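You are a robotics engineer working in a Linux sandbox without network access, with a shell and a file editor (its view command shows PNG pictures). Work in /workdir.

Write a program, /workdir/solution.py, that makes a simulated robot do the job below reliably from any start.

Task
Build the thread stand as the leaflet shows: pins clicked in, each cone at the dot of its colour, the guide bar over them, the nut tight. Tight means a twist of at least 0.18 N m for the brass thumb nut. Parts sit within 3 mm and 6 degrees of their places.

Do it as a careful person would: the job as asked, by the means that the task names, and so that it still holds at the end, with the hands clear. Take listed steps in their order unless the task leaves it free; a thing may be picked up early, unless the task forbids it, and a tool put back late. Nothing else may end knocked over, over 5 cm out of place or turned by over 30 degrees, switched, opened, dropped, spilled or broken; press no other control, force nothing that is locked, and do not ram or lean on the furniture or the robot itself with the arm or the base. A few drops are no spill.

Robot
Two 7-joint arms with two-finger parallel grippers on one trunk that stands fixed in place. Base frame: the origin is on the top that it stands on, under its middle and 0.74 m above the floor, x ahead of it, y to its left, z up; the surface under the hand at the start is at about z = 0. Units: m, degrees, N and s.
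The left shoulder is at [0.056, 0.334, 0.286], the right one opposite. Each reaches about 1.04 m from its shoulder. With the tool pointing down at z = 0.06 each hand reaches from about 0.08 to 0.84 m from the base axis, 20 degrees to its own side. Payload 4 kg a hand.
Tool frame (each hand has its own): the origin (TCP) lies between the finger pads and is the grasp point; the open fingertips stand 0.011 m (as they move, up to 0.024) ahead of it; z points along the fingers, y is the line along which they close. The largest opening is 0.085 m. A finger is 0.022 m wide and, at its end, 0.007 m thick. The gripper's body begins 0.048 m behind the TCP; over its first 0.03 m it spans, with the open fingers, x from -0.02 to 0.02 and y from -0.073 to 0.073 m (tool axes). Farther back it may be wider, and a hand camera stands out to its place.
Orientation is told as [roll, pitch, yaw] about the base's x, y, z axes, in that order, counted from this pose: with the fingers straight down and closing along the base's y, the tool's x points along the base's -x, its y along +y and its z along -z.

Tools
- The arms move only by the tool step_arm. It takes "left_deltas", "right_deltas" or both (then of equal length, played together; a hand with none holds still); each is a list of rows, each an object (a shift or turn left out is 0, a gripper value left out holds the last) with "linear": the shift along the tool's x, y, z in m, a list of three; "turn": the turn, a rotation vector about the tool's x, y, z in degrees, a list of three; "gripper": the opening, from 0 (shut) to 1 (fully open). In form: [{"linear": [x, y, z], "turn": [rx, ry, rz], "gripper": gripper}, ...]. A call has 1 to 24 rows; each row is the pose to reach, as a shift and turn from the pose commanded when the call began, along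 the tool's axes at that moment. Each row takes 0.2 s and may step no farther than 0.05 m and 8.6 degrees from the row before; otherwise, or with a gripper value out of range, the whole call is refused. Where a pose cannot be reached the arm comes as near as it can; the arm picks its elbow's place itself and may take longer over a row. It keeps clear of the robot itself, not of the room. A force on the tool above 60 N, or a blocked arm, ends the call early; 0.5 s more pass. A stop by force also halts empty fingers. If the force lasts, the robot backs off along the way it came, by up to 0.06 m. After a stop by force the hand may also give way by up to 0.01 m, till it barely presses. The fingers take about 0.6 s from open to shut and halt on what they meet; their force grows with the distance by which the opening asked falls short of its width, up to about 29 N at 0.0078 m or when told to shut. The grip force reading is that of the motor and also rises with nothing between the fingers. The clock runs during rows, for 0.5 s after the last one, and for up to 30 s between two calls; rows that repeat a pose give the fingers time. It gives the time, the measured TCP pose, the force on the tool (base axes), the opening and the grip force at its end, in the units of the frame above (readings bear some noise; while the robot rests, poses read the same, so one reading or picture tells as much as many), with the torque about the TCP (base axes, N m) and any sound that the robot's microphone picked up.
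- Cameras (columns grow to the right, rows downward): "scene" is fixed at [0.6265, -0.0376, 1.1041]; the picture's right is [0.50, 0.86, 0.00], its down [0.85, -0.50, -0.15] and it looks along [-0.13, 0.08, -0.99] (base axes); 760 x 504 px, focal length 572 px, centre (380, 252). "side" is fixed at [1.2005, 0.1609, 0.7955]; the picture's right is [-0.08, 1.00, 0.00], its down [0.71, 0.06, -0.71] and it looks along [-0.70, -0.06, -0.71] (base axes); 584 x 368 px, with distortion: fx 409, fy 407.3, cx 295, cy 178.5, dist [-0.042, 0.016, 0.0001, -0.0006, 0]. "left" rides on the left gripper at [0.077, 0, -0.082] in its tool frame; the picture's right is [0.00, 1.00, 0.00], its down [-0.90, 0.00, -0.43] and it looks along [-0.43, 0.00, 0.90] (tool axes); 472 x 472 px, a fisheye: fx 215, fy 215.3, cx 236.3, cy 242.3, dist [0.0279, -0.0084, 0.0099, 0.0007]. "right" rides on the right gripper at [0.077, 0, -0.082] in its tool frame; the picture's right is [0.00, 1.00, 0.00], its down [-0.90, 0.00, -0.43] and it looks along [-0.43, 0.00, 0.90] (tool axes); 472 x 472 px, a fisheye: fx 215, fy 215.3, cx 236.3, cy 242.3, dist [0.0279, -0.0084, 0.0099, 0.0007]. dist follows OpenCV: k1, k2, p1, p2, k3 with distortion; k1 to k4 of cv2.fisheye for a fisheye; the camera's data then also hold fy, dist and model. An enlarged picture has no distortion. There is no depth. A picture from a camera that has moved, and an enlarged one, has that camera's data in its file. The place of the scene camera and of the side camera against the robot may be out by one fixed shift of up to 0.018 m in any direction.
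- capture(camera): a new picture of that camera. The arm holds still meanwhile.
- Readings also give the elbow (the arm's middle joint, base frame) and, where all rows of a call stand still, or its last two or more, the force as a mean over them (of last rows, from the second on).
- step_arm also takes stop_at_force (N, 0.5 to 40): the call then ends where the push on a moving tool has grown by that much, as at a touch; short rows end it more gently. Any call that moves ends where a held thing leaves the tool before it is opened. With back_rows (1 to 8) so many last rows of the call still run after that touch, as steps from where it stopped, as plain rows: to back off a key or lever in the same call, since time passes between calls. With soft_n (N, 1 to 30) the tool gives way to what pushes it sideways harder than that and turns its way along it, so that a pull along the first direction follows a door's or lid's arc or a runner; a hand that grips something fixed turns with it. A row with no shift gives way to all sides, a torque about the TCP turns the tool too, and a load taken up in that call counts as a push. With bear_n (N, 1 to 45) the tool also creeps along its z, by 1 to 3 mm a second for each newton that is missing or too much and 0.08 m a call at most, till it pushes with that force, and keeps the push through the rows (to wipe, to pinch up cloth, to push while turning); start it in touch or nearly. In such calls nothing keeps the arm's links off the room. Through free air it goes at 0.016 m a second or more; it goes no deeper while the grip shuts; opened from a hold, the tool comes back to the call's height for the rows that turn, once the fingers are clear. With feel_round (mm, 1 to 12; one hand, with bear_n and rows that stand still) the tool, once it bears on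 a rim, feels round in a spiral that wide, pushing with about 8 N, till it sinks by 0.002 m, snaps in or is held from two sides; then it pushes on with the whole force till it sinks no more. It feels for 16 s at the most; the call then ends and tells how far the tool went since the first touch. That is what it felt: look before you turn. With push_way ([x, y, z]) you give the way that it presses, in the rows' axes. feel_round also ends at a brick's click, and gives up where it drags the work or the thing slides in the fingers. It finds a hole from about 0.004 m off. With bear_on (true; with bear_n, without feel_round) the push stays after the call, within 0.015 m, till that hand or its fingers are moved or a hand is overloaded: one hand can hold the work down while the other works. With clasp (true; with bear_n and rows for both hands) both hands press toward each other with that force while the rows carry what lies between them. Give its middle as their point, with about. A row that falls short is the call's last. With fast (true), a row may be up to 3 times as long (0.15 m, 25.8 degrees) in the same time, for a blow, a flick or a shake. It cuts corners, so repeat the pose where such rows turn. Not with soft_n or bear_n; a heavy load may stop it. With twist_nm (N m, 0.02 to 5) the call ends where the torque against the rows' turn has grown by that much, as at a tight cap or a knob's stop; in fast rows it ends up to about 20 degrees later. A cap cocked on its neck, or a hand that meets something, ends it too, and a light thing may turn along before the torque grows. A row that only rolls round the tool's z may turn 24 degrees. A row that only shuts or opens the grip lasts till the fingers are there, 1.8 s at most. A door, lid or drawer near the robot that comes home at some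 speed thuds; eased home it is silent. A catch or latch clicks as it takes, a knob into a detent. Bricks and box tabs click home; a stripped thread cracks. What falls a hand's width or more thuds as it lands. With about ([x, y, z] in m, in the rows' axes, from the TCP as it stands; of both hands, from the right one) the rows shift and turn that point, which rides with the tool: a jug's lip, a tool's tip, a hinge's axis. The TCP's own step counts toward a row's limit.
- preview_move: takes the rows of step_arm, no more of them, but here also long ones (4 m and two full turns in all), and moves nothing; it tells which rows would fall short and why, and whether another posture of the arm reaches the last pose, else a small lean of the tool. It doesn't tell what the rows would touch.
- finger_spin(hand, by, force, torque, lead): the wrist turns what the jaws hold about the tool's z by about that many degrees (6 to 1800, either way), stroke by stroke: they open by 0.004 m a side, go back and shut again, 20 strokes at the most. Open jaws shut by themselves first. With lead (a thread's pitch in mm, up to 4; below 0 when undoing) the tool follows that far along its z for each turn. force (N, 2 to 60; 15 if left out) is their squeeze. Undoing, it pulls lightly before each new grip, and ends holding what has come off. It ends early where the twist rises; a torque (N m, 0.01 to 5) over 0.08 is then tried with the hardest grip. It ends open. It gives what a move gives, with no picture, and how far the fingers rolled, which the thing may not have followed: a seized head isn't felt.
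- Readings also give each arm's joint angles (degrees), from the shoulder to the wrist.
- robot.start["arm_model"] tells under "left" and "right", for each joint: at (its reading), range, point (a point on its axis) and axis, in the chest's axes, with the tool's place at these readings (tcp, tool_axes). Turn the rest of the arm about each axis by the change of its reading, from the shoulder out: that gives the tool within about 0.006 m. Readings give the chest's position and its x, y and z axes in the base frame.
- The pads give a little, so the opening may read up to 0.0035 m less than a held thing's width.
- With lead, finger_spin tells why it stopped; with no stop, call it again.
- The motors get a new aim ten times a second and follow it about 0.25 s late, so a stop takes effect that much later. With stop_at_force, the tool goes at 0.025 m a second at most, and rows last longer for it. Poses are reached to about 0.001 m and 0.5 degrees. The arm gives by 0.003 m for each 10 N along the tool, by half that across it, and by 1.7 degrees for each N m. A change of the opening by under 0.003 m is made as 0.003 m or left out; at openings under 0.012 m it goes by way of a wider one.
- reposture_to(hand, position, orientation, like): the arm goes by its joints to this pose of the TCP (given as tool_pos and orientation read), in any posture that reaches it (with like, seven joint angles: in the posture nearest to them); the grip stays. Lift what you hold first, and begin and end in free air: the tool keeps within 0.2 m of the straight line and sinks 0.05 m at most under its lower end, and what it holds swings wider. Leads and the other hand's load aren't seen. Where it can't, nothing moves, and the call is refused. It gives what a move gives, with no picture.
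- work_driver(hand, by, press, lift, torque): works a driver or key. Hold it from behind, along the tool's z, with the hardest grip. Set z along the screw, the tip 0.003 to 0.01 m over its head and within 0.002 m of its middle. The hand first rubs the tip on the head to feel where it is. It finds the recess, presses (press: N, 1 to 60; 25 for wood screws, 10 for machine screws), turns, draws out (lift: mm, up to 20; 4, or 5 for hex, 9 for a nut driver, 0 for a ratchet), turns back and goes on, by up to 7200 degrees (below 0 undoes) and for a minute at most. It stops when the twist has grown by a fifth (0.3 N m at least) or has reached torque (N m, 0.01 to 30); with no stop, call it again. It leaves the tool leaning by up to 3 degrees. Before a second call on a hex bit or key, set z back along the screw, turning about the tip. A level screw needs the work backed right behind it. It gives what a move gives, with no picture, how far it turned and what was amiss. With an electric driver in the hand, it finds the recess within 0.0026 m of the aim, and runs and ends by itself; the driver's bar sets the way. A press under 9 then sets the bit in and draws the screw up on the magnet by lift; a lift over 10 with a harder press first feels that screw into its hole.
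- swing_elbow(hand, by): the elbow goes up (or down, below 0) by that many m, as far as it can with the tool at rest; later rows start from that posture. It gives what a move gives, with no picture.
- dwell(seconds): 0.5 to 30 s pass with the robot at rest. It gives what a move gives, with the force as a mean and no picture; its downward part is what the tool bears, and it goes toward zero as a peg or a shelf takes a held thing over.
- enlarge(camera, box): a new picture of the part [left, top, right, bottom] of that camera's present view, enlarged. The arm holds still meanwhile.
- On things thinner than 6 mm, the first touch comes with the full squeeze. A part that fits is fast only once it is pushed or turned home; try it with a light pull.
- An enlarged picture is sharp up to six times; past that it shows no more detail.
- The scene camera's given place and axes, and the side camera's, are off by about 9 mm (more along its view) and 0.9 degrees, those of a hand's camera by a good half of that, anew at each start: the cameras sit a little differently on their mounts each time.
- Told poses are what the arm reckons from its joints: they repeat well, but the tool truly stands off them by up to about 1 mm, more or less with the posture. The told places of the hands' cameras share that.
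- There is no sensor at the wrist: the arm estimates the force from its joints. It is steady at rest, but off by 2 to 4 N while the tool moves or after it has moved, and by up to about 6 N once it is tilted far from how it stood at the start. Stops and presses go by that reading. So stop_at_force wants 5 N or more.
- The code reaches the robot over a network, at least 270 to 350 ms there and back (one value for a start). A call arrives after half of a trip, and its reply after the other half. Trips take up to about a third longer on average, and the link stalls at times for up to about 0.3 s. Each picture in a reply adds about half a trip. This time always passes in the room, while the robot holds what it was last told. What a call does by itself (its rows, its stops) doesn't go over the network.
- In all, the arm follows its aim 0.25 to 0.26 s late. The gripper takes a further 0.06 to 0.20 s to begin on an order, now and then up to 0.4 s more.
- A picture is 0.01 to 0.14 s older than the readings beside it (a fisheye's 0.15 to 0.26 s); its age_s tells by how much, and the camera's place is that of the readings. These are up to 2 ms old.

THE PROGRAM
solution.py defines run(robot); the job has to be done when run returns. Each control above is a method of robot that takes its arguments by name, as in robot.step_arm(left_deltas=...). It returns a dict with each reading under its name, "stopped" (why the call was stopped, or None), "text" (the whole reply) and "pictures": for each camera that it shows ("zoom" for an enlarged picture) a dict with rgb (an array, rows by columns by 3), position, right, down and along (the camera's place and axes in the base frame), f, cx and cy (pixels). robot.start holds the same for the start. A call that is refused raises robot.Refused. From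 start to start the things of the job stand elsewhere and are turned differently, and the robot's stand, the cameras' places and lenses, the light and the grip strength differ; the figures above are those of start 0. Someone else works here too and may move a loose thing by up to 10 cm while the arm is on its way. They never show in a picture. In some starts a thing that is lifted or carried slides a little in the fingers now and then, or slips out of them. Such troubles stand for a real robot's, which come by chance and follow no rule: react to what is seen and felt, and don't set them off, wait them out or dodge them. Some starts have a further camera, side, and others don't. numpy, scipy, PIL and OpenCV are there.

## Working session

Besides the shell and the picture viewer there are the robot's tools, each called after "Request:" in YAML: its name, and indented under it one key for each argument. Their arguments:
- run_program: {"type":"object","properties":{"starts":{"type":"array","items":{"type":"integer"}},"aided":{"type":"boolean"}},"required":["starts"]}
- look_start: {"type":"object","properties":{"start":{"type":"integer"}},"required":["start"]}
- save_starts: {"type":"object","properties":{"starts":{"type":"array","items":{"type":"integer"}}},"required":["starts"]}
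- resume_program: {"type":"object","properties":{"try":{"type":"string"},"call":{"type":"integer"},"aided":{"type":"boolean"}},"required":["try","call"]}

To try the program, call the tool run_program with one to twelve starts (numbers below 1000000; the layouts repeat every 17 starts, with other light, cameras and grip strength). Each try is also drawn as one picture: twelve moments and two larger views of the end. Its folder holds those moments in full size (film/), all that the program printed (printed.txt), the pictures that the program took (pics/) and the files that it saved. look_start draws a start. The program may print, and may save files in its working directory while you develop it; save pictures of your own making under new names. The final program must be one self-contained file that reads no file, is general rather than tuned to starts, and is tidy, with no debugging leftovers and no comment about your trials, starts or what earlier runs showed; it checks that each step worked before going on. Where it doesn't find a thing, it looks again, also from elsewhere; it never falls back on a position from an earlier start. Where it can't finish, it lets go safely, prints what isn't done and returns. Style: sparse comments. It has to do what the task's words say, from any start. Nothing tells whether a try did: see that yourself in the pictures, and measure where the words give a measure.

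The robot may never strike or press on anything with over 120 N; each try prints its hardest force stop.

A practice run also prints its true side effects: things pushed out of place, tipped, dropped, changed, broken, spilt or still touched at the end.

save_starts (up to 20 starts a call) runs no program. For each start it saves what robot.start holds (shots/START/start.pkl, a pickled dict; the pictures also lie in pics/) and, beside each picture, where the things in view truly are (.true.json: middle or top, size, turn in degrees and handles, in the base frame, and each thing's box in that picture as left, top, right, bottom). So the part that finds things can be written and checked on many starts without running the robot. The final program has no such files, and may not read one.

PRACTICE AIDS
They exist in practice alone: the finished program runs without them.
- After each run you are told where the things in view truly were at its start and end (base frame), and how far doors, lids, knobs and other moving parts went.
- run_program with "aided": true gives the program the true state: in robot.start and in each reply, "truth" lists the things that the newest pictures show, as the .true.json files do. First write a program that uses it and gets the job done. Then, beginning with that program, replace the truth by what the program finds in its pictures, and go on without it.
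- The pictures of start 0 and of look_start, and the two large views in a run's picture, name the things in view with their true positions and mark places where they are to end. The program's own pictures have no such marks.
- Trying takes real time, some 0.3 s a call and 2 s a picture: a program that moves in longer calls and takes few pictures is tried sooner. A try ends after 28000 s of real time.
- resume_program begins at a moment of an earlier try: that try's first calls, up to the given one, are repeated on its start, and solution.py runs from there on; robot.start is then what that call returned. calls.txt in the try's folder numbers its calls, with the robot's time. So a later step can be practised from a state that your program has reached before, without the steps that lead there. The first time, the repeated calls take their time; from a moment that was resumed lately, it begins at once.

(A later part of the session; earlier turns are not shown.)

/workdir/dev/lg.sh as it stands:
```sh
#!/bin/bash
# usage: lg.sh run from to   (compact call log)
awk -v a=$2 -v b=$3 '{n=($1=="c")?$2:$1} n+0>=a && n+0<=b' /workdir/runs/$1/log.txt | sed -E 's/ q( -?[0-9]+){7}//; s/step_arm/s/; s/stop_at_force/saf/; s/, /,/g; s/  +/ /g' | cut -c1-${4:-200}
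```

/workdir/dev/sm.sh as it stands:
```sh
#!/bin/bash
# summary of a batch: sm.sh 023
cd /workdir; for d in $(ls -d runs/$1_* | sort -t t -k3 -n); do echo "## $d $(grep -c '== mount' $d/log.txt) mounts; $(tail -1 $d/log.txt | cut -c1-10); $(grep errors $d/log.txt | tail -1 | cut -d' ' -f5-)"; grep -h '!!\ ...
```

Request:
run_program:
  starts: [69,70,71,72,73,74,75,76,77,78,79,80]

```text
start 69: the program ran to its end; ended at 835 s after 335 calls; force stops 0; side effects: none; picture: runs/039_start69/film.png
truly, at the start (base frame, m): thread stand base middle [0.389, 0.134, 0.024], turned 84.0 degrees; cone holder middle [0.463, 0.331, 0.025], turned 140.0 degrees; red thread cone middle [0.74, 0.349, 0.053], turned 170.0 degrees; cone holder middle [0.637, 0.154, 0.025], turned -40.0 degrees; yellow thread cone middle [0.518, 0.406, 0.053], turned 102.0 degrees; cone holder middle [0.766, 0.234, 0.025], turned -13.0 degrees; blue thread cone middle [0.552, 0.233, 0.053], turned 32.0 degrees; square mast middle [0.377, -0.115, 0.127], turned 49.0 degrees; thread guide bar middle [0.228, -0.069, 0.019], turned 63.0 degrees; spool pin middle [0.281, -0.226, 0.051], turned 49.0 degrees; spool pin middle [0.311, -0.191, 0.051], turned 49.0 degrees; spool pin middle [0.342, -0.155, 0.051], turned 49.0 degrees; brass thumb nut middle [0.45, -0.043, 0.008], turned 149.0 degrees; pin block middle [0.33, -0.169, 0.013], turned 49.0 degrees; wooden rest middle [0.235, -0.073, 0.007], turned 63.0 degrees; thread stand leaflet middle [0.391, 0.544, 0.133], turned 49.0 degrees
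truly, at the end (base frame, m): thread stand base middle [0.389, 0.134, 0.024], turned 84.0 degrees; cone holder middle [0.4, 0.054, 0.045], turned 136.0 degrees; red thread cone middle [0.401, 0.054, 0.078], turned -26.0 degrees; cone holder middle [0.415, 0.209, 0.045], turned -54.0 degrees; yellow thread cone middle [0.409, 0.132, 0.078], turned -74.0 degrees; cone holder middle [0.408, 0.132, 0.045], turned 72.0 degrees; blue thread cone middle [0.415, 0.209, 0.078], turned 97.0 degrees; square mast middle [0.343, 0.139, 0.143], turned 174.0 degrees; thread guide bar middle [0.373, 0.135, 0.25], turned 83.0 degrees; spool pin middle [0.4, 0.054, 0.051], turned 163.0 degrees; spool pin middle [0.407, 0.132, 0.052], turned 24.0 degrees; spool pin middle [0.415, 0.21, 0.051], turned 145.0 degrees; brass thumb nut middle [0.344, 0.139, 0.262], turned -34.0 degrees; thread stand leaflet middle [0.391, 0.544, 0.133], turned 49.0 degrees

start 70: the program ran to its end; ended at 848 s after 339 calls; force stops 0; side effects: none; picture: runs/039_start70/film.png
truly, at the start (base frame, m): thread stand base middle [0.325, 0.105, 0.024], turned 54.0 degrees; cone holder middle [0.618, 0.068, 0.025], turned 175.0 degrees; red thread cone middle [0.747, 0.415, 0.053], turned -89.0 degrees; cone holder middle [0.841, 0.362, 0.025], turned 17.0 degrees; yellow thread cone middle [0.499, 0.266, 0.053], turned -73.0 degrees; cone holder middle [0.673, 0.221, 0.025], turned 99.0 degrees; blue thread cone middle [0.54, 0.011, 0.053], turned 141.0 degrees; square mast middle [0.418, -0.099, 0.127], turned 33.0 degrees; thread guide bar middle [0.129, -0.071, 0.019], turned 46.0 degrees; spool pin middle [0.295, -0.179, 0.051], turned 33.0 degrees; spool pin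 middle [0.334, -0.154, 0.051], turned 33.0 degrees; spool pin middle [0.374, -0.128, 0.051], turned 33.0 degrees; brass thumb nut middle [0.488, -0.041, 0.008], turned 140.0 degrees; black thread cone middle [0.612, 0.279, 0.053], turned 45.0 degrees; thread stand leaflet middle [0.364, 0.5, 0.133], turned 42.0 degrees; pin block middle [0.358, -0.139, 0.013], turned 33.0 degrees
truly, at the end (base frame, m): thread stand base middle [0.325, 0.105, 0.024], turned 54.0 degrees; cone holder middle [0.34, 0.094, 0.045], turned 108.0 degrees; red thread cone middle [0.294, 0.031, 0.078], turned -16.0 degrees; cone holder middle [0.385, 0.157, 0.045], turned -128.0 degrees; yellow thread cone middle [0.34, 0.094, 0.078], turned 101.0 degrees; cone holder middle [0.294, 0.03, 0.045], turned -106.0 degrees; blue thread cone middle [0.386, 0.157, 0.078], turned -165.0 degrees; square mast middle [0.288, 0.131, 0.143], turned 144.0 degrees; thread guide bar middle [0.312, 0.114, 0.25], turned 54.0 degrees; spool pin middle [0.295, 0.03, 0.051], turned 174.0 degrees; spool pin middle [0.34, 0.094, 0.051], turned -166.0 degrees; spool pin middle [0.386, 0.157, 0.051], turned 116.0 degrees; brass thumb nut middle [0.288, 0.131, 0.262], turned -78.0 degrees; thread stand leaflet middle [0.364, 0.5, 0.133], turned 42.0 degrees

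start 71: the program ran to its end; ended at 941 s after 369 calls; force stops 0; side effects: none; picture: runs/039_start71/film.png
truly, at the start (base frame, m): thread stand base middle [0.402, 0.132, 0.024], turned -108.0 degrees; cone holder middle [0.558, 0.017, 0.025], turned 90.0 degrees; red thread cone middle [0.65, 0.493, 0.053], turned -15.0 degrees; cone holder middle [0.491, 0.476, 0.025], turned 52.0 degrees; yellow thread cone middle [0.419, 0.39, 0.053], turned -100.0 degrees; cone holder middle [0.759, 0.406, 0.025], turned 77.0 degrees; blue thread cone middle [0.539, 0.3, 0.053], turned 125.0 degrees; square mast middle [0.319, -0.063, 0.127], turned 61.0 degrees; thread guide bar middle [0.137, -0.038, 0.019], turned 54.0 degrees; spool pin middle [0.248, -0.192, 0.051], turned 61.0 degrees; spool pin middle [0.271, -0.151, 0.051], turned 61.0 degrees; spool pin middle [0.294, -0.11, 0.051], turned 61.0 degrees; brass thumb nut middle [0.439, -0.047, 0.008], turned -108.0 degrees; black thread cone middle [0.612, 0.35, 0.053], turned 45.0 degrees; thread stand leaflet middle [0.292, 0.5, 0.133], turned 45.0 degrees; pin block middle [0.284, -0.126, 0.013], turned 61.0 degrees
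truly, at the end (base frame, m): thread stand base middle [0.402, 0.132, 0.024], turned -108.0 degrees; cone holder middle [0.408, 0.212, 0.045], turned 99.0 degrees; red thread cone middle [0.408, 0.212, 0.078], turned -22.0 degrees; cone holder middle [0.384, 0.138, 0.045], turned 125.0 degrees; yellow thread cone middle [0.384, 0.138, 0.078], turned -147.0 degrees; cone holder middle [0.36, 0.063, 0.045], turned -130.0 degrees; blue thread cone middle [0.36, 0.062, 0.078], turned -2.0 degrees; square mast middle [0.445, 0.118, 0.143], turned -108.0 degrees; thread guide bar middle [0.416, 0.129, 0.25], turned -110.0 degrees; spool pin middle [0.407, 0.212, 0.051], turned 112.0 degrees; spool pin middle [0.384, 0.138, 0.051], turned 32.0 degrees; spool pin middle [0.36, 0.064, 0.051], turned -50.0 degrees; brass thumb nut middle [0.445, 0.119, 0.262], turned -118.0 degrees; thread stand leaflet middle [0.293, 0.5, 0.133], turned 46.0 degrees
Not finished: the mast still leans.
Not done: setting the mast upright

start 72: the program ran to its end; ended at 1073 s after 423 calls; force stops 0; side effects: none; picture: runs/039_start72/film.png
truly, at the start (base frame, m): thread stand base middle [0.342, 0.156, 0.024], turned 164.0 degrees; cone holder middle [0.683, 0.293, 0.025], turned 162.0 degrees; red thread cone middle [0.757, 0.418, 0.053], turned 63.0 degrees; cone holder middle [0.729, 0.215, 0.025], turned 37.0 degrees; yellow thread cone middle [0.496, 0.428, 0.053], turned -68.0 degrees; cone holder middle [0.609, 0.459, 0.025], turned 171.0 degrees; blue thread cone middle [0.578, 0.183, 0.053], turned -15.0 degrees; square mast middle [0.379, -0.077, 0.127], turned 48.0 degrees; thread guide bar middle [0.195, -0.04, 0.019], turned 32.0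 degrees; spool pin middle [0.28, -0.186, 0.051], turned 48.0 degrees; spool pin middle [0.312, -0.151, 0.051], turned 48.0 degrees; spool pin middle [0.343, -0.116, 0.051], turned 48.0 degrees; brass thumb nut middle [0.556, 0.076, 0.008], turned 129.0 degrees; pin block middle [0.33, -0.13, 0.013], turned 48.0 degrees; thread stand leaflet middle [0.423, 0.589, 0.133], turned 49.0 degrees; black thread cone middle [0.612, 0.35, 0.053], turned 45.0 degrees
truly, at the end (base frame, m): thread stand base middle [0.342, 0.156, 0.024], turned 164.0 degrees; cone holder middle [0.348, 0.174, 0.045], turned -94.0 degrees; red thread cone middle [0.423, 0.153, 0.078], turned 167.0 degrees; cone holder middle [0.423, 0.153, 0.045], turned -139.0 degrees; yellow thread cone middle [0.347, 0.174, 0.078], turned 176.0 degrees; cone holder middle [0.273, 0.195, 0.045], turned 156.0 degrees; blue thread cone middle [0.274, 0.195, 0.078], turned 105.0 degrees; square mast middle [0.33, 0.112, 0.143], turned -107.0 degrees; thread guide bar middle [0.339, 0.141, 0.25], turned 162.0 degrees; spool pin middle [0.422, 0.152, 0.051], turned 37.0 degrees; spool pin middle [0.347, 0.174, 0.051], turned -77.0 degrees; spool pin middle [0.272, 0.195, 0.051], turned -97.0 degrees; brass thumb nut middle [0.33, 0.113, 0.263], turned -3.0 degrees; thread stand leaflet middle [0.423, 0.589, 0.133], turned 49.0 degrees
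Trouble with the pin: the pin slipped out of the fingers.
Trouble with the pin: the pin is not between the fingers.
Trouble with the pin: the pin is not between the fingers.
Trouble with the pin: the pin is not between the fingers.
Trouble with the pin: the pin is not between the fingers.

start 73: the program ran to its end; ended at 819 s after 325 calls; force stops 0; side effects: none; picture: runs/039_start73/film.png
truly, at the start (base frame, m): thread stand base middle [0.352, 0.125, 0.024], turned 179.0 degrees; cone holder middle [0.641, 0.151, 0.025], turned -83.0 degrees; red thread cone middle [0.687, 0.362, 0.053], turned 43.0 degrees; cone holder middle [0.84, 0.355, 0.025], turned -76.0 degrees; yellow thread cone middle [0.503, 0.402, 0.053], turned -136.0 degrees; cone holder middle [0.582, 0.039, 0.025], turned -109.0 degrees; blue thread cone middle [0.495, 0.269, 0.053], turned 24.0 degrees; square mast middle [0.438, -0.101, 0.127], turned 41.0 degrees; thread guide bar middle [0.107, -0.056, 0.019], turned 47.0 degrees; spool pin middle [0.327, -0.197, 0.051], turned 41.0 degrees; spool pin middle [0.363, -0.166, 0.051], turned 41.0 degrees; spool pin middle [0.398, -0.135, 0.051], turned 41.0 degrees; brass thumb nut middle [0.469, -0.038, 0.008], turned -81.0 degrees; black thread cone middle [0.612, 0.279, 0.053], turned 45.0 degrees; thread stand leaflet middle [0.308, 0.478, 0.133], turned 45.0 degrees; pin block middle [0.384, -0.148, 0.013], turned 41.0 degrees
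truly, at the end (base frame, m): thread stand base middle [0.352, 0.125, 0.024], turned 179.0 degrees; cone holder middle [0.353, 0.144, 0.045], turned 97.0 degrees; red thread cone middle [0.43, 0.143, 0.078], turned 3.0 degrees; cone holder middle [0.275, 0.144, 0.045], turned 78.0 degrees; yellow thread cone middle [0.353, 0.143, 0.078], turned 23.0 degrees; cone holder middle [0.431, 0.143, 0.045], turned -110.0 degrees; blue thread cone middle [0.275, 0.144, 0.078], turned -177.0 degrees; square mast middle [0.352, 0.079, 0.143], turned -92.0 degrees; thread guide bar middle [0.353, 0.109, 0.25], turned 177.0 degrees; spool pin middle [0.431, 0.143, 0.051], turned 59.0 degrees; spool pin middle [0.353, 0.144, 0.051], turned 59.0 degrees; spool pin middle [0.275, 0.144, 0.051], turned 139.0 degrees; brass thumb nut middle [0.352, 0.08, 0.263], turned 141.0 degrees; thread stand leaflet middle [0.312, 0.477, 0.133], turned 46.0 degrees

start 74: the program ran to its end; ended at 879 s after 351 calls; force stops 0; side effects: none; picture: runs/039_start74/film.png
truly, at the start (base frame, m): thread stand base middle [0.485, 0.149, 0.024], turned 129.0 degrees; cone holder middle [0.671, 0.247, 0.025], turned -25.0 degrees; red thread cone middle [0.777, 0.444, 0.053], turned 160.0 degrees; cone holder middle [0.618, 0.493, 0.025], turned 4.0 degrees; yellow thread cone middle [0.487, 0.403, 0.053], turned 73.0 degrees; cone holder middle [0.83, 0.332, 0.025], turned 12.0 degrees; blue thread cone middle [0.563, 0.267, 0.053], turned 61.0 degrees; square mast middle [0.356, -0.091, 0.127], turned 37.0 degrees; thread guide bar middle [0.259, 0.071, 0.019], turned 65.0 degrees; spool pin middle [0.239, -0.18, 0.051], turned 37.0 degrees; spool pin middle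 [0.276, -0.151, 0.051], turned 37.0 degrees; spool pin middle [0.314, -0.123, 0.051], turned 37.0 degrees; brass thumb nut middle [0.442, -0.01, 0.008], turned -6.0 degrees; thread stand leaflet middle [0.356, 0.523, 0.133], turned 47.0 degrees; pin block middle [0.299, -0.134, 0.013], turned 37.0 degrees; wooden rest middle [0.266, 0.068, 0.007], turned 65.0 degrees
truly, at the end (base frame, m): thread stand base middle [0.485, 0.149, 0.024], turned 129.0 degrees; cone holder middle [0.548, 0.1, 0.045], turned -158.0 degrees; red thread cone middle [0.548, 0.1, 0.078], turned -111.0 degrees; cone holder middle [0.45, 0.221, 0.045], turned -29.0 degrees; yellow thread cone middle [0.5, 0.161, 0.078], turned -62.0 degrees; cone holder middle [0.5, 0.161, 0.045], turned 72.0 degrees; blue thread cone middle [0.451, 0.221, 0.078], turned 170.0 degrees; square mast middle [0.45, 0.12, 0.143], turned -142.0 degrees; thread guide bar middle [0.474, 0.139, 0.25], turned 127.0 degrees; spool pin middle [0.548, 0.1, 0.051], turned -131.0 degrees; spool pin middle [0.5, 0.161, 0.051], turned -91.0 degrees; spool pin middle [0.451, 0.221, 0.051], turned -92.0 degrees; brass thumb nut middle [0.45, 0.121, 0.263], turned 161.0 degrees; thread stand leaflet middle [0.356, 0.523, 0.133], turned 47.0 degrees
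Trouble with the nut: the nut slipped out of the fingers.

start 75: the program ran to its end; ended at 858 s after 329 calls; force stops 0; side effects: none; picture: runs/039_start75/film.png
truly, at the start (base frame, m): thread stand base middle [0.343, 0.129, 0.024], turned 142.0 degrees; cone holder middle [0.574, 0.17, 0.025], turned 13.0 degrees; red thread cone middle [0.571, 0.475, 0.053], turned 113.0 degrees; cone holder middle [0.701, 0.476, 0.025], turned 37.0 degrees; yellow thread cone middle [0.523, 0.374, 0.053], turned 121.0 degrees; cone holder middle [0.798, 0.333, 0.025], turned -32.0 degrees; blue thread cone middle [0.453, 0.239, 0.053], turned 72.0 degrees; square mast middle [0.334, -0.076, 0.127], turned 43.0 degrees; thread guide bar middle [0.195, -0.011, 0.019], turned 30.0 degrees; spool pin middle [0.226, -0.175, 0.051], turned 43.0 degrees; spool pin middle [0.26, -0.143, 0.051], turned 43.0 degrees; spool pin middle [0.295, -0.111, 0.051], turned 43.0 degrees; brass thumb nut middle [0.487, 0.041, 0.008], turned 46.0 degrees; pin block middle [0.281, -0.124, 0.013], turned 43.0 degrees; thread stand leaflet middle [0.304, 0.55, 0.133], turned 43.0 degrees; black thread cone middle [0.612, 0.35, 0.053], turned 45.0 degrees
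truly, at the end (base frame, m): thread stand base middle [0.343, 0.129, 0.024], turned 142.0 degrees; cone holder middle [0.416, 0.096, 0.045], turned -100.0 degrees; red thread cone middle [0.415, 0.095, 0.078], turned 115.0 degrees; cone holder middle [0.355, 0.144, 0.045], turned -121.0 degrees; yellow thread cone middle [0.354, 0.143, 0.078], turned -177.0 degrees; cone holder middle [0.293, 0.192, 0.045], turned 110.0 degrees; blue thread cone middle [0.293, 0.192, 0.078], turned -146.0 degrees; square mast middle [0.314, 0.093, 0.143], turned -130.0 degrees; thread guide bar middle [0.334, 0.116, 0.25], turned 140.0 degrees; spool pin middle [0.416, 0.095, 0.051], turned 22.0 degrees; spool pin middle [0.354, 0.144, 0.051], turned 82.0 degrees; spool pin middle [0.293, 0.192, 0.052], turned -178.0 degrees; brass thumb nut middle [0.315, 0.093, 0.263], turned -133.0 degrees; thread stand leaflet middle [0.304, 0.55, 0.133], turned 43.0 degrees
Trouble with the blue cone: the blue cone is not between the fingers.

start 76: the program ran to its end; ended at 1273 s after 514 calls; force stops 0; side effects: none; picture: runs/039_start76/film.png
truly, at the start (base frame, m): thread stand base middle [0.363, 0.103, 0.024], turned -45.0 degrees; cone holder middle [0.692, 0.162, 0.025], turned 7.0 degrees; red thread cone middle [0.72, 0.298, 0.053], turned 18.0 degrees; cone holder middle [0.39, 0.272, 0.025], turned 31.0 degrees; yellow thread cone middle [0.481, 0.219, 0.053], turned -100.0 degrees; cone holder middle [0.565, 0.375, 0.025], turned 65.0 degrees; blue thread cone middle [0.583, 0.147, 0.053], turned -139.0 degrees; square mast middle [0.372, -0.085, 0.127], turned 53.0 degrees; thread guide bar middle [0.148, -0.013, 0.019], turned 37.0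 degrees; spool pin middle [0.284, -0.203, 0.051], turned 53.0 degrees; spool pin middle [0.312, -0.165, 0.051], turned 53.0 degrees; spool pin middle [0.34, -0.128, 0.051], turned 53.0 degrees; brass thumb nut middle [0.517, -0.015, 0.008], turned 26.0 degrees; black thread cone middle [0.612, 0.279, 0.053], turned 45.0 degrees; pin block middle [0.329, -0.143, 0.013], turned 53.0 degrees; thread stand leaflet middle [0.368, 0.511, 0.133], turned 41.0 degrees
truly, at the end (base frame, m): thread stand base middle [0.363, 0.103, 0.024], turned -45.0 degrees; cone holder middle [0.404, 0.034, 0.045], turned 29.0 degrees; red thread cone middle [0.295, 0.145, 0.078], turned 132.0 degrees; cone holder middle [0.35, 0.089, 0.045], turned -56.0 degrees; yellow thread cone middle [0.35, 0.089, 0.078], turned -146.0 degrees; cone holder middle [0.295, 0.145, 0.045], turned 41.0 degrees; blue thread cone middle [0.404, 0.033, 0.078], turned -65.0 degrees; square mast middle [0.395, 0.135, 0.143], turned 44.0 degrees; thread guide bar middle [0.373, 0.114, 0.25], turned -47.0 degrees; spool pin middle [0.295, 0.145, 0.051], turned -166.0 degrees; spool pin middle [0.35, 0.089, 0.051], turned -24.0 degrees; spool pin middle [0.404, 0.034, 0.051], turned 18.0 degrees; brass thumb nut middle [0.395, 0.134, 0.263], turned 24.0 degrees; thread stand leaflet middle [0.368, 0.511, 0.133], turned 41.0 degrees
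Trouble with the pin: the pin slipped out of the fingers.
Trouble with the pin: the pin does not click in.
Trouble with the pin: the pin does not click in.
Trouble with the pin: the pin does not click in.
Trouble with the pin: the pin is not in its seat.
Trouble with the cone holder: the cone holder is not between the fingers.
Trouble with the cone holder: the cone holder slipped out of the fingers.
Trouble with the blue cone: the blue cone jammed.

start 77: the program ran to its end; ended at 813 s after 332 calls; force stops 0; side effects: none; picture: runs/039_start77/film.png
truly, at the start (base frame, m): thread stand base middle [0.398, 0.223, 0.024], turned -63.0 degrees; cone holder middle [0.545, 0.07, 0.025], turned -19.0 degrees; red thread cone middle [0.758, 0.435, 0.053], turned 50.0 degrees; cone holder middle [0.595, 0.156, 0.025], turned -8.0 degrees; yellow thread cone middle [0.585, 0.444, 0.053], turned 149.0 degrees; cone holder middle [0.781, 0.308, 0.025], turned -15.0 degrees; blue thread cone middle [0.555, 0.285, 0.053], turned -38.0 degrees; square mast middle [0.339, -0.048, 0.127], turned 37.0 degrees; thread guide bar middle [0.194, 0.079, 0.019], turned 53.0 degrees; spool pin middle [0.222, -0.136, 0.051], turned 37.0 degrees; spool pin middle [0.259, -0.108, 0.051], turned 37.0 degrees; spool pin middle [0.297, -0.08, 0.051], turned 37.0 degrees; brass thumb nut middle [0.51, -0.001, 0.008], turned -35.0 degrees; black thread cone middle [0.612, 0.35, 0.053], turned 45.0 degrees; thread stand leaflet middle [0.36, 0.58, 0.133], turned 39.0 degrees; pin block middle [0.282, -0.091, 0.013], turned 37.0 degrees
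truly, at the end (base frame, m): thread stand base middle [0.398, 0.223, 0.024], turned -63.0 degrees; cone holder middle [0.346, 0.285, 0.045], turned -22.0 degrees; red thread cone middle [0.345, 0.285, 0.078], turned -93.0 degrees; cone holder middle [0.381, 0.215, 0.045], turned 169.0 degrees; yellow thread cone middle [0.381, 0.215, 0.078], turned -174.0 degrees; cone holder middle [0.416, 0.145, 0.045], turned 54.0 degrees; blue thread cone middle [0.416, 0.146, 0.078], turned -161.0 degrees; square mast middle [0.438, 0.244, 0.143], turned 27.0 degrees; thread guide bar middle [0.412, 0.231, 0.25], turned -64.0 degrees; spool pin middle [0.346, 0.284, 0.051], turned 177.0 degrees; spool pin middle [0.381, 0.215, 0.051], turned 77.0 degrees; spool pin middle [0.416, 0.145, 0.051], turned -23.0 degrees; brass thumb nut middle [0.438, 0.244, 0.262], turned -35.0 degrees; thread stand leaflet middle [0.36, 0.58, 0.133], turned 39.0 degrees

start 78: the program ran to its end; ended at 807 s after 314 calls; force stops 0; side effects: none; picture: runs/039_start78/film.png
truly, at the start (base frame, m): thread stand base middle [0.374, 0.206, 0.024], turned 108.0 degrees; cone holder middle [0.687, 0.266, 0.025], turned -63.0 degrees; red thread cone middle [0.688, 0.479, 0.053], turned -152.0 degrees; cone holder middle [0.518, 0.05, 0.025], turned -36.0 degrees; yellow thread cone middle [0.529, 0.409, 0.053], turned -102.0 degrees; cone holder middle [0.789, 0.45, 0.025], turned -36.0 degrees; blue thread cone middle [0.602, 0.221, 0.053], turned 62.0 degrees; square mast middle [0.345, -0.056, 0.127], turned 63.0 degrees; thread guide bar middle [0.129, 0.11, 0.019], turned 58.0 degrees; spool pin middle [0.277, -0.187, 0.051], turned 63.0 degrees; spool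 pin middle [0.299, -0.145, 0.051], turned 63.0 degrees; spool pin middle [0.321, -0.103, 0.051], turned 63.0 degrees; brass thumb nut middle [0.444, 0.014, 0.008], turned 25.0 degrees; pin block middle [0.312, -0.12, 0.013], turned 63.0 degrees; black thread cone middle [0.612, 0.35, 0.053], turned 45.0 degrees; thread stand leaflet middle [0.339, 0.557, 0.133], turned 42.0 degrees
truly, at the end (base frame, m): thread stand base middle [0.374, 0.206, 0.024], turned 108.0 degrees; cone holder middle [0.392, 0.211, 0.045], turned -95.0 degrees; red thread cone middle [0.417, 0.138, 0.078], turned 76.0 degrees; cone holder middle [0.417, 0.138, 0.045], turned -169.0 degrees; yellow thread cone middle [0.392, 0.211, 0.078], turned -54.0 degrees; cone holder middle [0.367, 0.285, 0.045], turned 52.0 degrees; blue thread cone middle [0.367, 0.285, 0.078], turned 170.0 degrees; square mast middle [0.331, 0.191, 0.143], turned -162.0 degrees; thread guide bar middle [0.361, 0.2, 0.25], turned 106.0 degrees; spool pin middle [0.417, 0.138, 0.051], turned 48.0 degrees; spool pin middle [0.392, 0.212, 0.051], turned 49.0 degrees; spool pin middle [0.367, 0.286, 0.051], turned -172.0 degrees; brass thumb nut middle [0.332, 0.192, 0.263], turned -161.0 degrees; thread stand leaflet middle [0.339, 0.557, 0.133], turned 42.0 degrees

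start 79: the program ran to its end; ended at 986 s after 384 calls; force stops 0; side effects: none; picture: runs/039_start79/film.png
truly, at the start (base frame, m): thread stand base middle [0.362, 0.141, 0.024], turned 41.0 degrees; cone holder middle [0.268, 0.24, 0.025], turned -13.0 degrees; red thread cone middle [0.564, 0.49, 0.053], turned -37.0 degrees; cone holder middle [0.489, 0.066, 0.025], turned 178.0 degrees; yellow thread cone middle [0.462, 0.419, 0.053], turned 4.0 degrees; cone holder middle [0.684, 0.402, 0.025], turned 114.0 degrees; blue thread cone middle [0.558, 0.214, 0.053], turned 13.0 degrees; square mast middle [0.302, -0.089, 0.127], turned 33.0 degrees; thread guide bar middle [0.116, -0.041, 0.019], turned 45.0 degrees; spool pin middle [0.178, -0.169, 0.051], turned 33.0 degrees; spool pin middle [0.218, -0.144, 0.051], turned 33.0 degrees; spool pin middle [0.257, -0.118, 0.051], turned 33.0 degrees; brass thumb nut middle [0.396, 0.013, 0.008], turned -126.0 degrees; pin block middle [0.241, -0.128, 0.013], turned 33.0 degrees; black thread cone middle [0.541, 0.35, 0.053], turned 45.0 degrees; thread stand leaflet middle [0.32, 0.548, 0.133], turned 47.0 degrees
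truly, at the end (base frame, m): thread stand base middle [0.362, 0.141, 0.024], turned 41.0 degrees; cone holder middle [0.375, 0.126, 0.045], turned -174.0 degrees; red thread cone middle [0.317, 0.074, 0.078], turned 24.0 degrees; cone holder middle [0.316, 0.075, 0.045], turned 60.0 degrees; yellow thread cone middle [0.375, 0.127, 0.078], turned 145.0 degrees; cone holder middle [0.434, 0.178, 0.045], turned 76.0 degrees; blue thread cone middle [0.434, 0.178, 0.078], turned 34.0 degrees; square mast middle [0.332, 0.175, 0.143], turned 130.0 degrees; thread guide bar middle [0.351, 0.152, 0.25], turned 39.0 degrees; spool pin middle [0.316, 0.075, 0.051], turned -78.0 degrees; spool pin middle [0.375, 0.126, 0.051], turned -78.0 degrees; spool pin middle [0.433, 0.178, 0.051], turned -20.0 degrees; brass thumb nut middle [0.332, 0.175, 0.262], turned -38.0 degrees; thread stand leaflet middle [0.32, 0.548, 0.133], turned 47.0 degrees
Trouble with the cone holder: the cone holder is not between the fingers.
Trouble with the cone holder: reposture_to was refused: it found no way there; nothing moved.
Trouble with the nut: the left arm has no clear route.

start 80: the program ran to its end; ended at 821 s after 326 calls; force stops 0; side effects: none; picture: runs/039_start80/film.png
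truly, at the start (base frame, m): thread stand base middle [0.399, 0.164, 0.024], turned 52.0 degrees; cone holder middle [0.564, 0.107, 0.025], turned -21.0 degrees; red thread cone middle [0.743, 0.487, 0.053], turned -156.0 degrees; cone holder middle [0.275, 0.307, 0.025], turned -48.0 degrees; yellow thread cone middle [0.459, 0.412, 0.053], turned -69.0 degrees; cone holder middle [0.682, 0.28, 0.025], turned -18.0 degrees; blue thread cone middle [0.631, 0.162, 0.053], turned 129.0 degrees; square mast middle [0.339, -0.098, 0.127], turned 34.0 degrees; thread guide bar middle [0.164, 0.059, 0.019], turned 47.0 degrees; spool pin middle [0.217, -0.18, 0.051], turned 34.0 degrees; spool pin middle [0.256, -0.154, 0.051], turned 34.0 degrees; spool pin middle [0.295, -0.127, 0.051], turned 34.0 degrees; brass thumb nut middle [0.516, 0.016, 0.008], turned 66.0 degrees; thread stand leaflet middle [0.319, 0.564, 0.133], turned 45.0 degrees; pin block middle [0.279, -0.138, 0.013], turned 34.0 degrees; black thread cone middle [0.612, 0.35, 0.053], turned 45.0 degrees
truly, at the end (base frame, m): thread stand base middle [0.399, 0.164, 0.024], turned 52.0 degrees; cone holder middle [0.366, 0.092, 0.045], turned -129.0 degrees; red thread cone middle [0.367, 0.091, 0.078], turned -65.0 degrees; cone holder middle [0.463, 0.214, 0.045], turned -76.0 degrees; yellow thread cone middle [0.415, 0.153, 0.078], turned 83.0 degrees; cone holder middle [0.415, 0.153, 0.045], turned -7.0 degrees; blue thread cone middle [0.463, 0.214, 0.078], turned -179.0 degrees; square mast middle [0.363, 0.193, 0.143], turned 140.0 degrees; thread guide bar middle [0.386, 0.174, 0.25], turned 50.0 degrees; spool pin middle [0.366, 0.091, 0.051], turned -88.0 degrees; spool pin middle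 [0.414, 0.153, 0.051], turned -68.0 degrees; spool pin middle [0.463, 0.214, 0.051], turned 112.0 degrees; brass thumb nut middle [0.363, 0.193, 0.262], turned 159.0 degrees; thread stand leaflet middle [0.319, 0.564, 0.133], turned 45.0 degrees
```

```bash
cd /workdir && dev/sm.sh 039 170 | grep -v SLID
```

```text
## runs/039_start69 12 mounts;   c 335 re; errors [-1.58  0.51 -0.16] -0.131
## runs/039_start70 12 mounts;   c 339 re; errors [ 0.4  -0.54  0.11] -0.796
## runs/039_start71 12 mounts;   c 369 re; errors [-1.44 -1.62 -0.05] -2.193
366 933s !! TROUBLE in build the mast still leans
## runs/039_start72 12 mounts;   c 423 re; errors [-0.51 -1.19 -0.46] -2.167
 c 69 step_arm l 5 {'stop_at_force': 10} [0.3479, 0.1746, 0.1172] [0.1, 0.1, -55.6] F [0.7, -0.5, -0.7] Tz 0.02 o 0.0 33 ['stopped in row 1 (left hand): the held thing le
69 167s !! TROUBLE in enter the pin slipped out of the fingers
71 170s -> seek pin 
79 194s !! TROUBLE in fetch the pin is not between the fingers
83 201s -> seek pin
90 220s !! TROUBLE in fetch the pin is not between the fingers
98 238s !! TROUBLE in fetch the pin is not between the fingers
102 253s -> calibrate right
132 317s !! TROUBLE in fetch the pin is not between the fingers
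## runs/039_start73 12 mounts;   c 325 re; errors [-0.16 -0.63 -0.25] -2.323
## runs/039_start74 12 mounts;   c 351 re; errors [-0.36 -1.09 -0.18] -1.738
 c 307 step_arm l 3 [0.4417, -0.0097, 0.0565] [-0.1, 0.0, 0.4] F [1.7, -1.0, -1.5] Tz -0.18 o 0.0 20 ['stopped in row 3 (left hand): the held thing left the tool']
307 624s !! TROUBLE in fetch the nut slipped out of the fingers
309 628s -> seek nut 
## runs/039_start75 12 mounts;   c 329 re; errors [-1.21 -0.65 -0.61] -2.18
218 467s !! TROUBLE in fetch the blue cone is not between the fingers
222 474s -> seek blue cone
## runs/039_start76 12 mounts;   c 514 re; errors [-0.12 -1.02 -0.06] -1.514
 c 65 step_arm l 12 [0.3452, 0.078, 0.1466] [0.1, -0.3, -117.1] F [0.1, 0.7, -0.9] Tz -0.05 o 0.0 22 ['stopped in row 9 (left hand): the held thing left the tool']
65 163s !! TROUBLE in bring the pin slipped out of the fingers
67 167s -> seek pin 
100 258s -> click pin
112 290s UNSEEN
115 296s UNSEEN
118 303s !! TROUBLE in click the pin does not click in
121 308s -> click pin
132 337s UNSEEN
135 340s UNSEEN
138 346s !! TROUBLE in click the pin does not click in
141 351s UNSEEN
144 357s UNSEEN
147 365s -> click pin
158 395s UNSEEN
161 400s !! TROUBLE in click the pin does not click in
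164 404s -> click pin
175 434s UNSEEN
178 439s UNSEEN
181 447s UNSEEN
181 447s !! TROUBLE in inspect the pin is not in its seat
183 451s -> seek pin 
253 571s !! TROUBLE in fetch the cone holder is not between the fingers
257 577s -> seek cone holder
 c 321 step_arm l 2 [0.3969, 0.0043, 0.2036] [-0.3, 0.5, -105.1] F [-0.3, -0.3, -1.0] Tz -0.1 o 0.0 22 ['stopped in row 1 (left hand): the held thing left the tool']
321 706s !! TROUBLE in enter the cone holder slipped out of the fingers
323 709s -> seek cone holder 
414 923s !! TROUBLE in enter the blue cone jammed
## runs/039_start77 12 mounts;   c 332 re; errors [-0.81 -0.56 -0.49] -0.179
169 328s UNSEEN
## runs/039_start78 12 mounts;   c 314 re; errors [-0.53 -1.48 -0.6 ] -2.539
## runs/039_start79 12 mounts;   c 384 re; errors [-0.97  1.    0.24] -2.278
141 325s -> calibrate right
170 386s !! TROUBLE in fetch the cone holder is not between the fingers
177 402s -> seek cone holder
212 488s !! TROUBLE in fetch reposture_to was refused: it found no way there; nothing moved
353 753s !! TROUBLE in bring the left arm has no clear route
## runs/039_start80 12 mounts;   c 326 re; errors [-0.34  0.55  0.15] -2.123
```

```bash
cd /workdir && n=$(grep -n " twist " runs/039_start71/log.txt | tail -1 | cut -d: -f1); tail -n +$n runs/039_start71/log.txt | sed -E 's/ q( -?[0-9]+){7}//; s/step_arm/s/; s/  +/ /g; s/, /,/g' | cut -c1-130 | head -80
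```

```text
314 830s twist 0.44
 c 315 s l 4 [0.4425,0.1196,0.3605] [0.2,0.0,35.1] F [-2.4,-1.8,-0.7] Tz 0.11 o 0.05 0 
316 831s seen_in_seat best_of nut [ 0.83 -1.24 1.06] [-0.07 0.07 -0. ] sup 0.94 seen 0.91
316 831s nut height 1.056
317 831s fit_base fit base [-0.61 -0.57 -0.03] [ 0. -0. -0.07] sup 0.71 seen 0.07
318 831s seen_in_seat best_of guide bar [ 0.42 -1.02 0.02] [ 1.28 3.13 -3.67] sup 0.94 seen 0.93
318 831s errors [-1.38 -3.09 0.05] -3.65
 c 319 s l 9 [0.4475,0.117,0.3201] [0.1,-0.2,72.6] F [-4.0,-0.8,-0.5] Tz 0.12 o 0.05 0 
 c 320 swing_elb l 0 {'by': 0.3} [0.4476,0.1169,0.3204] [0.0,-0.2,72.5] F [-4.5,-0.9,-0.2] Tz 0.1 o 0.05 0 ['left hand out of reac
 c 321 s l 1 [0.4468,0.1175,0.3193] [0.1,-0.2,72.5] F [-4.4,-0.5,-0.3] Tz 0.1 o 0.05 0 
 c 322 s l 4 [0.4482,0.1175,0.2802] [0.0,0.2,72.8] F [-1.7,-1.5,2.2] Tz 0.0 o 0.05 0 
 c 323 s l 15 [0.4613,0.113,0.2803] [0.1,0.2,72.8] F [-4.4,0.6,0.7] Tz 0.07 o 0.0504 0 
 c 324 s l 19 [0.4567,0.115,0.2801] [0.0,0.2,72.8] F [-2.8,-2.4,0.3] Tz 0.08 o 0.05 0 
 c 325 s l 1 [0.4474,0.1169,0.2798] [-0.1,0.2,72.8] F [-1.8,-0.5,0.8] Tz 0.04 o 0.05 0 
 c 326 s l 4 [0.4466,0.1172,0.3599] [0.0,0.3,72.8] F [-1.0,-1.1,-1.4] Tz 0.13 o 0.05 0 
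327 852s fit_base fit base [ 0.04 0.01 -0.05] [ 0. -0. -0.51] sup 0.91 seen 0.14
328 852s seen_in_seat best_of guide bar [ 1.66 -0.14 -0.13] [-0.04 0.51 1.52] sup 0.99 seen 0.63
328 852s errors [-1.36 -1.47 0.04] -2.125
 c 329 s l 5 [0.4471,0.1167,0.3197] [0.1,0.2,72.3] F [-0.6,-1.9,1.7] Tz 0.19 o 0.05 0 
 c 330 s l 4 [0.4477,0.1166,0.2798] [0.1,0.2,72.3] F [-1.5,-1.0,-0.1] Tz 0.21 o 0.05 0 
 c 331 s l 15 [0.4614,0.1124,0.28] [-0.1,-0.3,72.3] F [-3.4,-1.4,0.9] Tz 0.07 o 0.0504 0 
 c 332 s l 19 [0.4562,0.1142,0.281] [-0.2,-0.2,72.3] F [-1.5,-2.9,-0.3] Tz 0.06 o 0.05 0 
 c 333 s l 1 [0.4476,0.1167,0.2797] [-0.2,-0.3,72.3] F [-2.1,-1.2,-0.2] Tz -0.05 o 0.05 0 
 c 334 s l 4 [0.4472,0.117,0.3599] [-0.2,-0.2,72.3] F [-1.9,-0.6,-0.5] Tz 0.08 o 0.05 0 
335 868s fit_base fit base [-0.01 0.12 -0.04] [ 0. -0. -0.01] sup 0.9 seen 0.14
336 868s seen_in_seat best_of guide bar [ 0.05 0.11 -0.1 ] [-0.09 -0.03 0.03] sup 0.99 seen 0.64
336 868s errors [-1.48 -1.46 -0.07] -2.098
 c 337 s l 16 [0.4461,0.1169,0.32] [0.0,-0.2,162.3] F [-2.9,-0.3,0.8] Tz 0.11 o 0.05 0 
 c 338 s l 4 [0.4459,0.117,0.2802] [0.0,-0.2,162.3] F [-1.8,0.1,0.9] Tz 0.14 o 0.05 0 
 c 339 s l 12 [0.4424,0.1063,0.2804] [0.0,-0.2,162.3] F [-2.5,-0.5,-1.4] Tz 0.12 o 0.05 0 
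 c 340 s l 7 [0.4434,0.1088,0.2803] [0.3,0.2,162.3] F [-3.4,-0.8,-1.8] Tz 0.09 o 0.05 0 
 c 341 s l 1 [0.446,0.1166,0.28] [0.3,0.2,162.3] F [-2.5,-1.4,-1.5] Tz 0.09 o 0.05 0 
 c 342 s l 4 [0.4451,0.1164,0.3606] [0.3,0.3,162.2] F [-1.3,-1.4,2.1] Tz 0.04 o 0.05 0 
343 884s fit_base fit base [ 0.56 -0.09 0.03] [ 0. 0. -0.1] sup 0.76 seen 0.07
344 884s seen_in_seat best_of guide bar [-0.23 -0.07 0.06] [ 0.33 0.15 -0.01] sup 0.98 seen 0.63
344 884s errors [-1.33 -1.65 0.06] -2.11
 c 345 s l 16 [0.4474,0.1171,0.3195] [-0.1,0.0,72.4] F [-4.0,-3.1,0.2] Tz 0.08 o 0.05 0 
 c 346 s l 4 [0.4475,0.1171,0.2793] [-0.1,0.0,72.4] F [-3.1,-2.1,-0.2] Tz 0.06 o 0.05 0 
 c 347 s l 15 [0.4612,0.1123,0.2798] [0.0,0.0,72.4] F [-3.5,-1.4,1.3] Tz 0.15 o 0.0504 1 
 c 348 s l 19 [0.456,0.114,0.2807] [-0.1,0.0,72.4] F [-1.9,-2.3,-0.4] Tz 0.18 o 0.05 0 
 c 349 s l 1 [0.4479,0.1167,0.2805] [-0.2,0.0,72.4] F [-2.2,-1.9,-1.1] Tz 0.09 o 0.05 0 
 c 350 s l 5 [0.4477,0.116,0.3609] [-0.1,0.0,72.4] F [-3.8,-1.8,0.3] Tz 0.07 o 0.05 0 
351 903s fit_base fit base [ 0.11 0.12 -0.03] [ 0. -0. 0.04] sup 0.91 seen 0.14
352 903s seen_in_seat best_of guide bar [-0.01 0.07 -0.1 ] [-0.41 -0.19 0.01] sup 0.99 seen 0.64
352 903s errors [-1.4 -1.69 -0.12] -2.098
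 c 353 s l 16 [0.4458,0.117,0.3203] [0.0,-0.3,162.0] F [-3.7,-0.5,-0.3] Tz 0.04 o 0.05 0 
 c 354 s l 5 [0.4455,0.117,0.2796] [0.0,-0.3,161.9] F [-3.5,-0.4,3.0] Tz -0.01 o 0.05 0 
 c 355 s l 12 [0.4424,0.1062,0.2793] [0.0,-0.3,162.5] F [-3.3,-1.0,-2.3] Tz -0.01 o 0.05 0 
 c 356 s l 7 [0.4433,0.1082,0.2797] [0.0,-0.2,162.5] F [-5.2,-1.6,-1.0] Tz 0.0 o 0.05 0 
 c 357 s l 1 [0.4455,0.1174,0.2792] [-0.1,0.4,162.4] F [-2.0,-2.6,-1.1] Tz 0.07 o 0.05 0 
 c 358 s l 4 [0.4455,0.1166,0.3601] [-0.1,0.5,162.4] F [-0.4,-2.4,-1.5] Tz 0.1 o 0.05 0 
359 920s fit_base fit base [ 0.51 -0.17 0.02] [ 0. 0. -0.21] sup 0.78 seen 0.07
360 920s seen_in_seat best_of guide bar [ 0.06 0.02 -0.02] [ 0.46 0.21 -0.1 ] sup 0.98 seen 0.63
360 920s errors [-1.44 -1.62 -0.05] -2.193
 c 361 s l 5 [0.4456,0.1166,0.3199] [-0.1,0.4,162.4] F [-3.4,-0.6,0.5] Tz 0.1 o 0.05 0 
 c 362 s l 4 [0.4456,0.1169,0.2797] [-0.1,-0.1,162.4] F [-3.2,-0.5,-0.8] Tz 0.04 o 0.05 0 
 c 363 s l 12 [0.4423,0.1066,0.2801] [-0.1,0.0,162.4] F [-0.8,-0.9,-1.2] Tz 0.05 o 0.05 0 
 c 364 s l 7 [0.4424,0.1081,0.2803] [-0.1,0.0,162.4] F [-2.5,-2.0,-1.9] Tz 0.03 o 0.05 0 
 c 365 s l 1 [0.4457,0.1174,0.2798] [0.0,0.0,162.4] F [-2.4,-2.3,0.9] Tz -0.03 o 0.05 0 
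 c 366 s l 4 [0.4456,0.1172,0.3602] [0.0,0.0,162.3] F [-3.4,0.2,-0.1] Tz -0.06 o 0.05 0 
366 933s !! TROUBLE in build the mast still leans
366 933s -> leave
 c 367 s l 2 [0.4458,0.1172,0.3597] [-0.1,0.0,162.3] F [-3.5,0.3,0.1] Tz -0.05 o 0.05 0 
 c 368 s l 5 [0.4455,0.1176,0.4199] [-0.1,0.0,162.3] F [-2.9,-0.2,1.0] Tz 0.03 o 0.05 0 
 c 369 reposture l 0 [0.2894,0.6577,0.4402] [0.1,-0.1,-125.0] F [-4.1,0.1,1.4] Tz 0.08 o 0.05 0 
```

```bash
cd /workdir && dev/lg.sh 039_start72 66 150 150 | grep -v "^ c" | cut -c1-150
```

```text
66 163s gauge fit pin [-0.25 -0.45 -0.18] [ 0.17 -0.16 0. ] sup 0.86 seen 0.79
66 163s gauge best_of pin [-0.25 -0.45 -0.18] [ 0.17 -0.17 0. ] sup 0.86 seen 0.79
67 163s fit_base fit base [-0.47 -0.11 -0.09] [-0. -0. -0.05] sup 0.87 seen 0.88
69 167s !! TROUBLE in enter the pin slipped out of the fingers
69 167s -> recover pin
71 170s -> seek pin 
74 179s finds best_of pin [-0.05 0.09 0.01] [ 3.59 1.28 -0. ] sup 0.5 seen 1.0
74 179s finds best_of pin [0. 0. 0.] [0. 0. 0.] sup 0.0 seen 0.0
74 179s spot pin [337.25 189.67 20. ] tilt 0 dz 0.1 sup 1.0 seen 1.0 
74 179s spot pin lying nothing
74 179s at pin [337.25 189.67 20. ] 0 tilt 0
74 179s plan left [-200. -12. 0.] hold [-200. -12. 0.] [ 0. 0. 68.] [337.25 189.67 20. ]
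76 188s refind pin [ 3.51 -0.23 0. ] tilt 0 dz -0.1 sup 0.8 seen 1.0 
79 194s fetch fit pin [ 0.12 -0.29 0.01] [-0.03 0.07 0. ] sup 0.25 seen 0.86
79 194s !! TROUBLE in fetch the pin is not between the fingers
79 194s -> recover pin
81 197s plan left [-240. -25. 0.] hold [-240. -25. 0.] [ 0. 0. 68.] [340.76 189.45 20. ]
83 201s refind pin nothing
83 201s -> seek pin
85 205s spot pin [336.93 190.17 20. ] tilt 0 dz 0.2 sup 1.0 seen 1.0 
85 205s spot pin [358.61 375.01 5. ] tilt 90 dz 0.0 sup 0.68 seen 0.84 
85 205s at pin [336.93 190.17 20. ] 0 tilt 0
85 205s plan left [-160. -25. 0.] hold [-160. -25. 0.] [ 0. 0. 68.] [336.93 190.17 20. ]
87 214s refind pin [4.74 1.78 0. ] tilt 0 dz 0.0 sup 0.7 seen 1.0 
90 220s fetch fit pin [ 0.39 -0.06 -0.12] [-0.18 0.03 0. ] sup 0.19 seen 0.81
90 220s !! TROUBLE in fetch the pin is not between the fingers
90 220s -> recover pin
92 224s plan left [20. 12. 0.] hold [20. 12. 0.] [ 0. 0. 68.] [341.67 191.95 20. ]
95 232s refind pin [-6.37 -2.7 0. ] tilt 0 dz 0.1 sup 0.7 seen 1.0 
98 238s fetch fit pin [ 0.05 0.1 -0.01] [0.05 0.05 0. ] sup 0.21 seen 0.89
98 238s !! TROUBLE in fetch the pin is not between the fingers
98 238s -> recover pin
100 241s plan right [-0. 0. 0.] hold [0. 0. 0.] [ 0. 0. 68.] [335.3 189.25 20. ]
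102 253s -> calibrate right
106 262s calibrate base [-4.8 2.42 -0.07] tilt 0 dz -1.2 sup 0.81 seen 0.9 
106 262s calibrate fit base [ 0. 0.03 -0.03] [ 0.1 0. -0. ] sup 0.81 seen 0.9
111 272s calibrate base [ 4.56 -7.88 0. ] tilt 0 dz -1.4 sup 0.66 seen 0.83 
113 275s calibrate base [ 4.97 -6.97 0. ] tilt 0 dz -1.4 sup 0.63 seen 0.81 
115 281s calibrate base [0.94 0.26 0. ] tilt 0 dz -1.3 sup 0.79 seen 0.89 
115 281s calibrate fit base [ 0. 0.03 -0.07] [ 0.12 0.05 -0. ] sup 0.79 seen 0.89
119 291s calibrate base [ 8.98 -0.02 0. ] tilt 0 dz -0.7 sup 0.7 seen 0.84 
119 291s calibrate fit base [ 0.01 0.06 -0.1 ] [ 0.08 -0.03 -0.01] sup 0.72 seen 0.84
121 294s calibrate base [-0.18 0.67 0. ] tilt 0 dz -1.0 sup 0.79 seen 0.84 
121 294s calibrate fit base [ 0.01 0.08 -0.15] [ 0.13 -0.04 -0.01] sup 0.79 seen 0.84
123 298s calibrate base [-3.69 1.22 0. ] tilt 0 dz -0.6 sup 0.78 seen 0.87 
123 298s calibrate fit base [ 0.01 0.07 -0.13] [ 0.15 -0.02 0. ] sup 0.78 seen 0.87
125 301s calibrate base [-2.34 -1.25 0. ] tilt 0 dz -0.4 sup 0.72 seen 0.85 
125 301s calibrate fit base [-0.03 -0.03 -0.01] [-0.08 0.09 -0. ] sup 0.71 seen 0.85
125 301s calibrated [ 3.87 1.61 -0.83] [0.27 0.19 0.5 ] [347.64 173.68 0.02] 163.951 {('red','yellow','blue')}
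129 311s refind pin [-1.63 1.04 0. ] tilt 0 dz 0.0 sup 0.65 seen 1.0 
132 317s fetch fit pin [-0.21 0.08 -0.04] [ 0.08 -0.09 -0. ] sup 0.1 seen 0.89
132 317s !! TROUBLE in fetch the pin is not between the fingers
132 317s -> recover pin
134 321s plan right [-240. 0. 0.] hold [-240. 0. 0.] [ 0. 0. 68.] [333.67 190.29 20. ]
139 334s refind pin [ 4.52 -2.74 0. ] tilt 0 dz -0.0 sup 0.8 seen 1.0 
142 340s fetch fit pin [ 0.74 0.07 -0.04] [ 0.26 -0.25 0. ] sup 0.4 seen 0.89
149 353s gauge fit pin [0.1 0.18 0. ] [-0.52 -0.14 -0. ] sup 0.38 seen 0.8
149 353s gauge best_of pin [-9.41 13.91 -2.42] [10.64 7.42 0.05] sup 0.77 seen 0.74
149 353s SLID 17.274
150 353s fit_base fit base [0.22 0.04 0.19] [ 0. -0. -0.04] sup 0.88 seen 0.87
```

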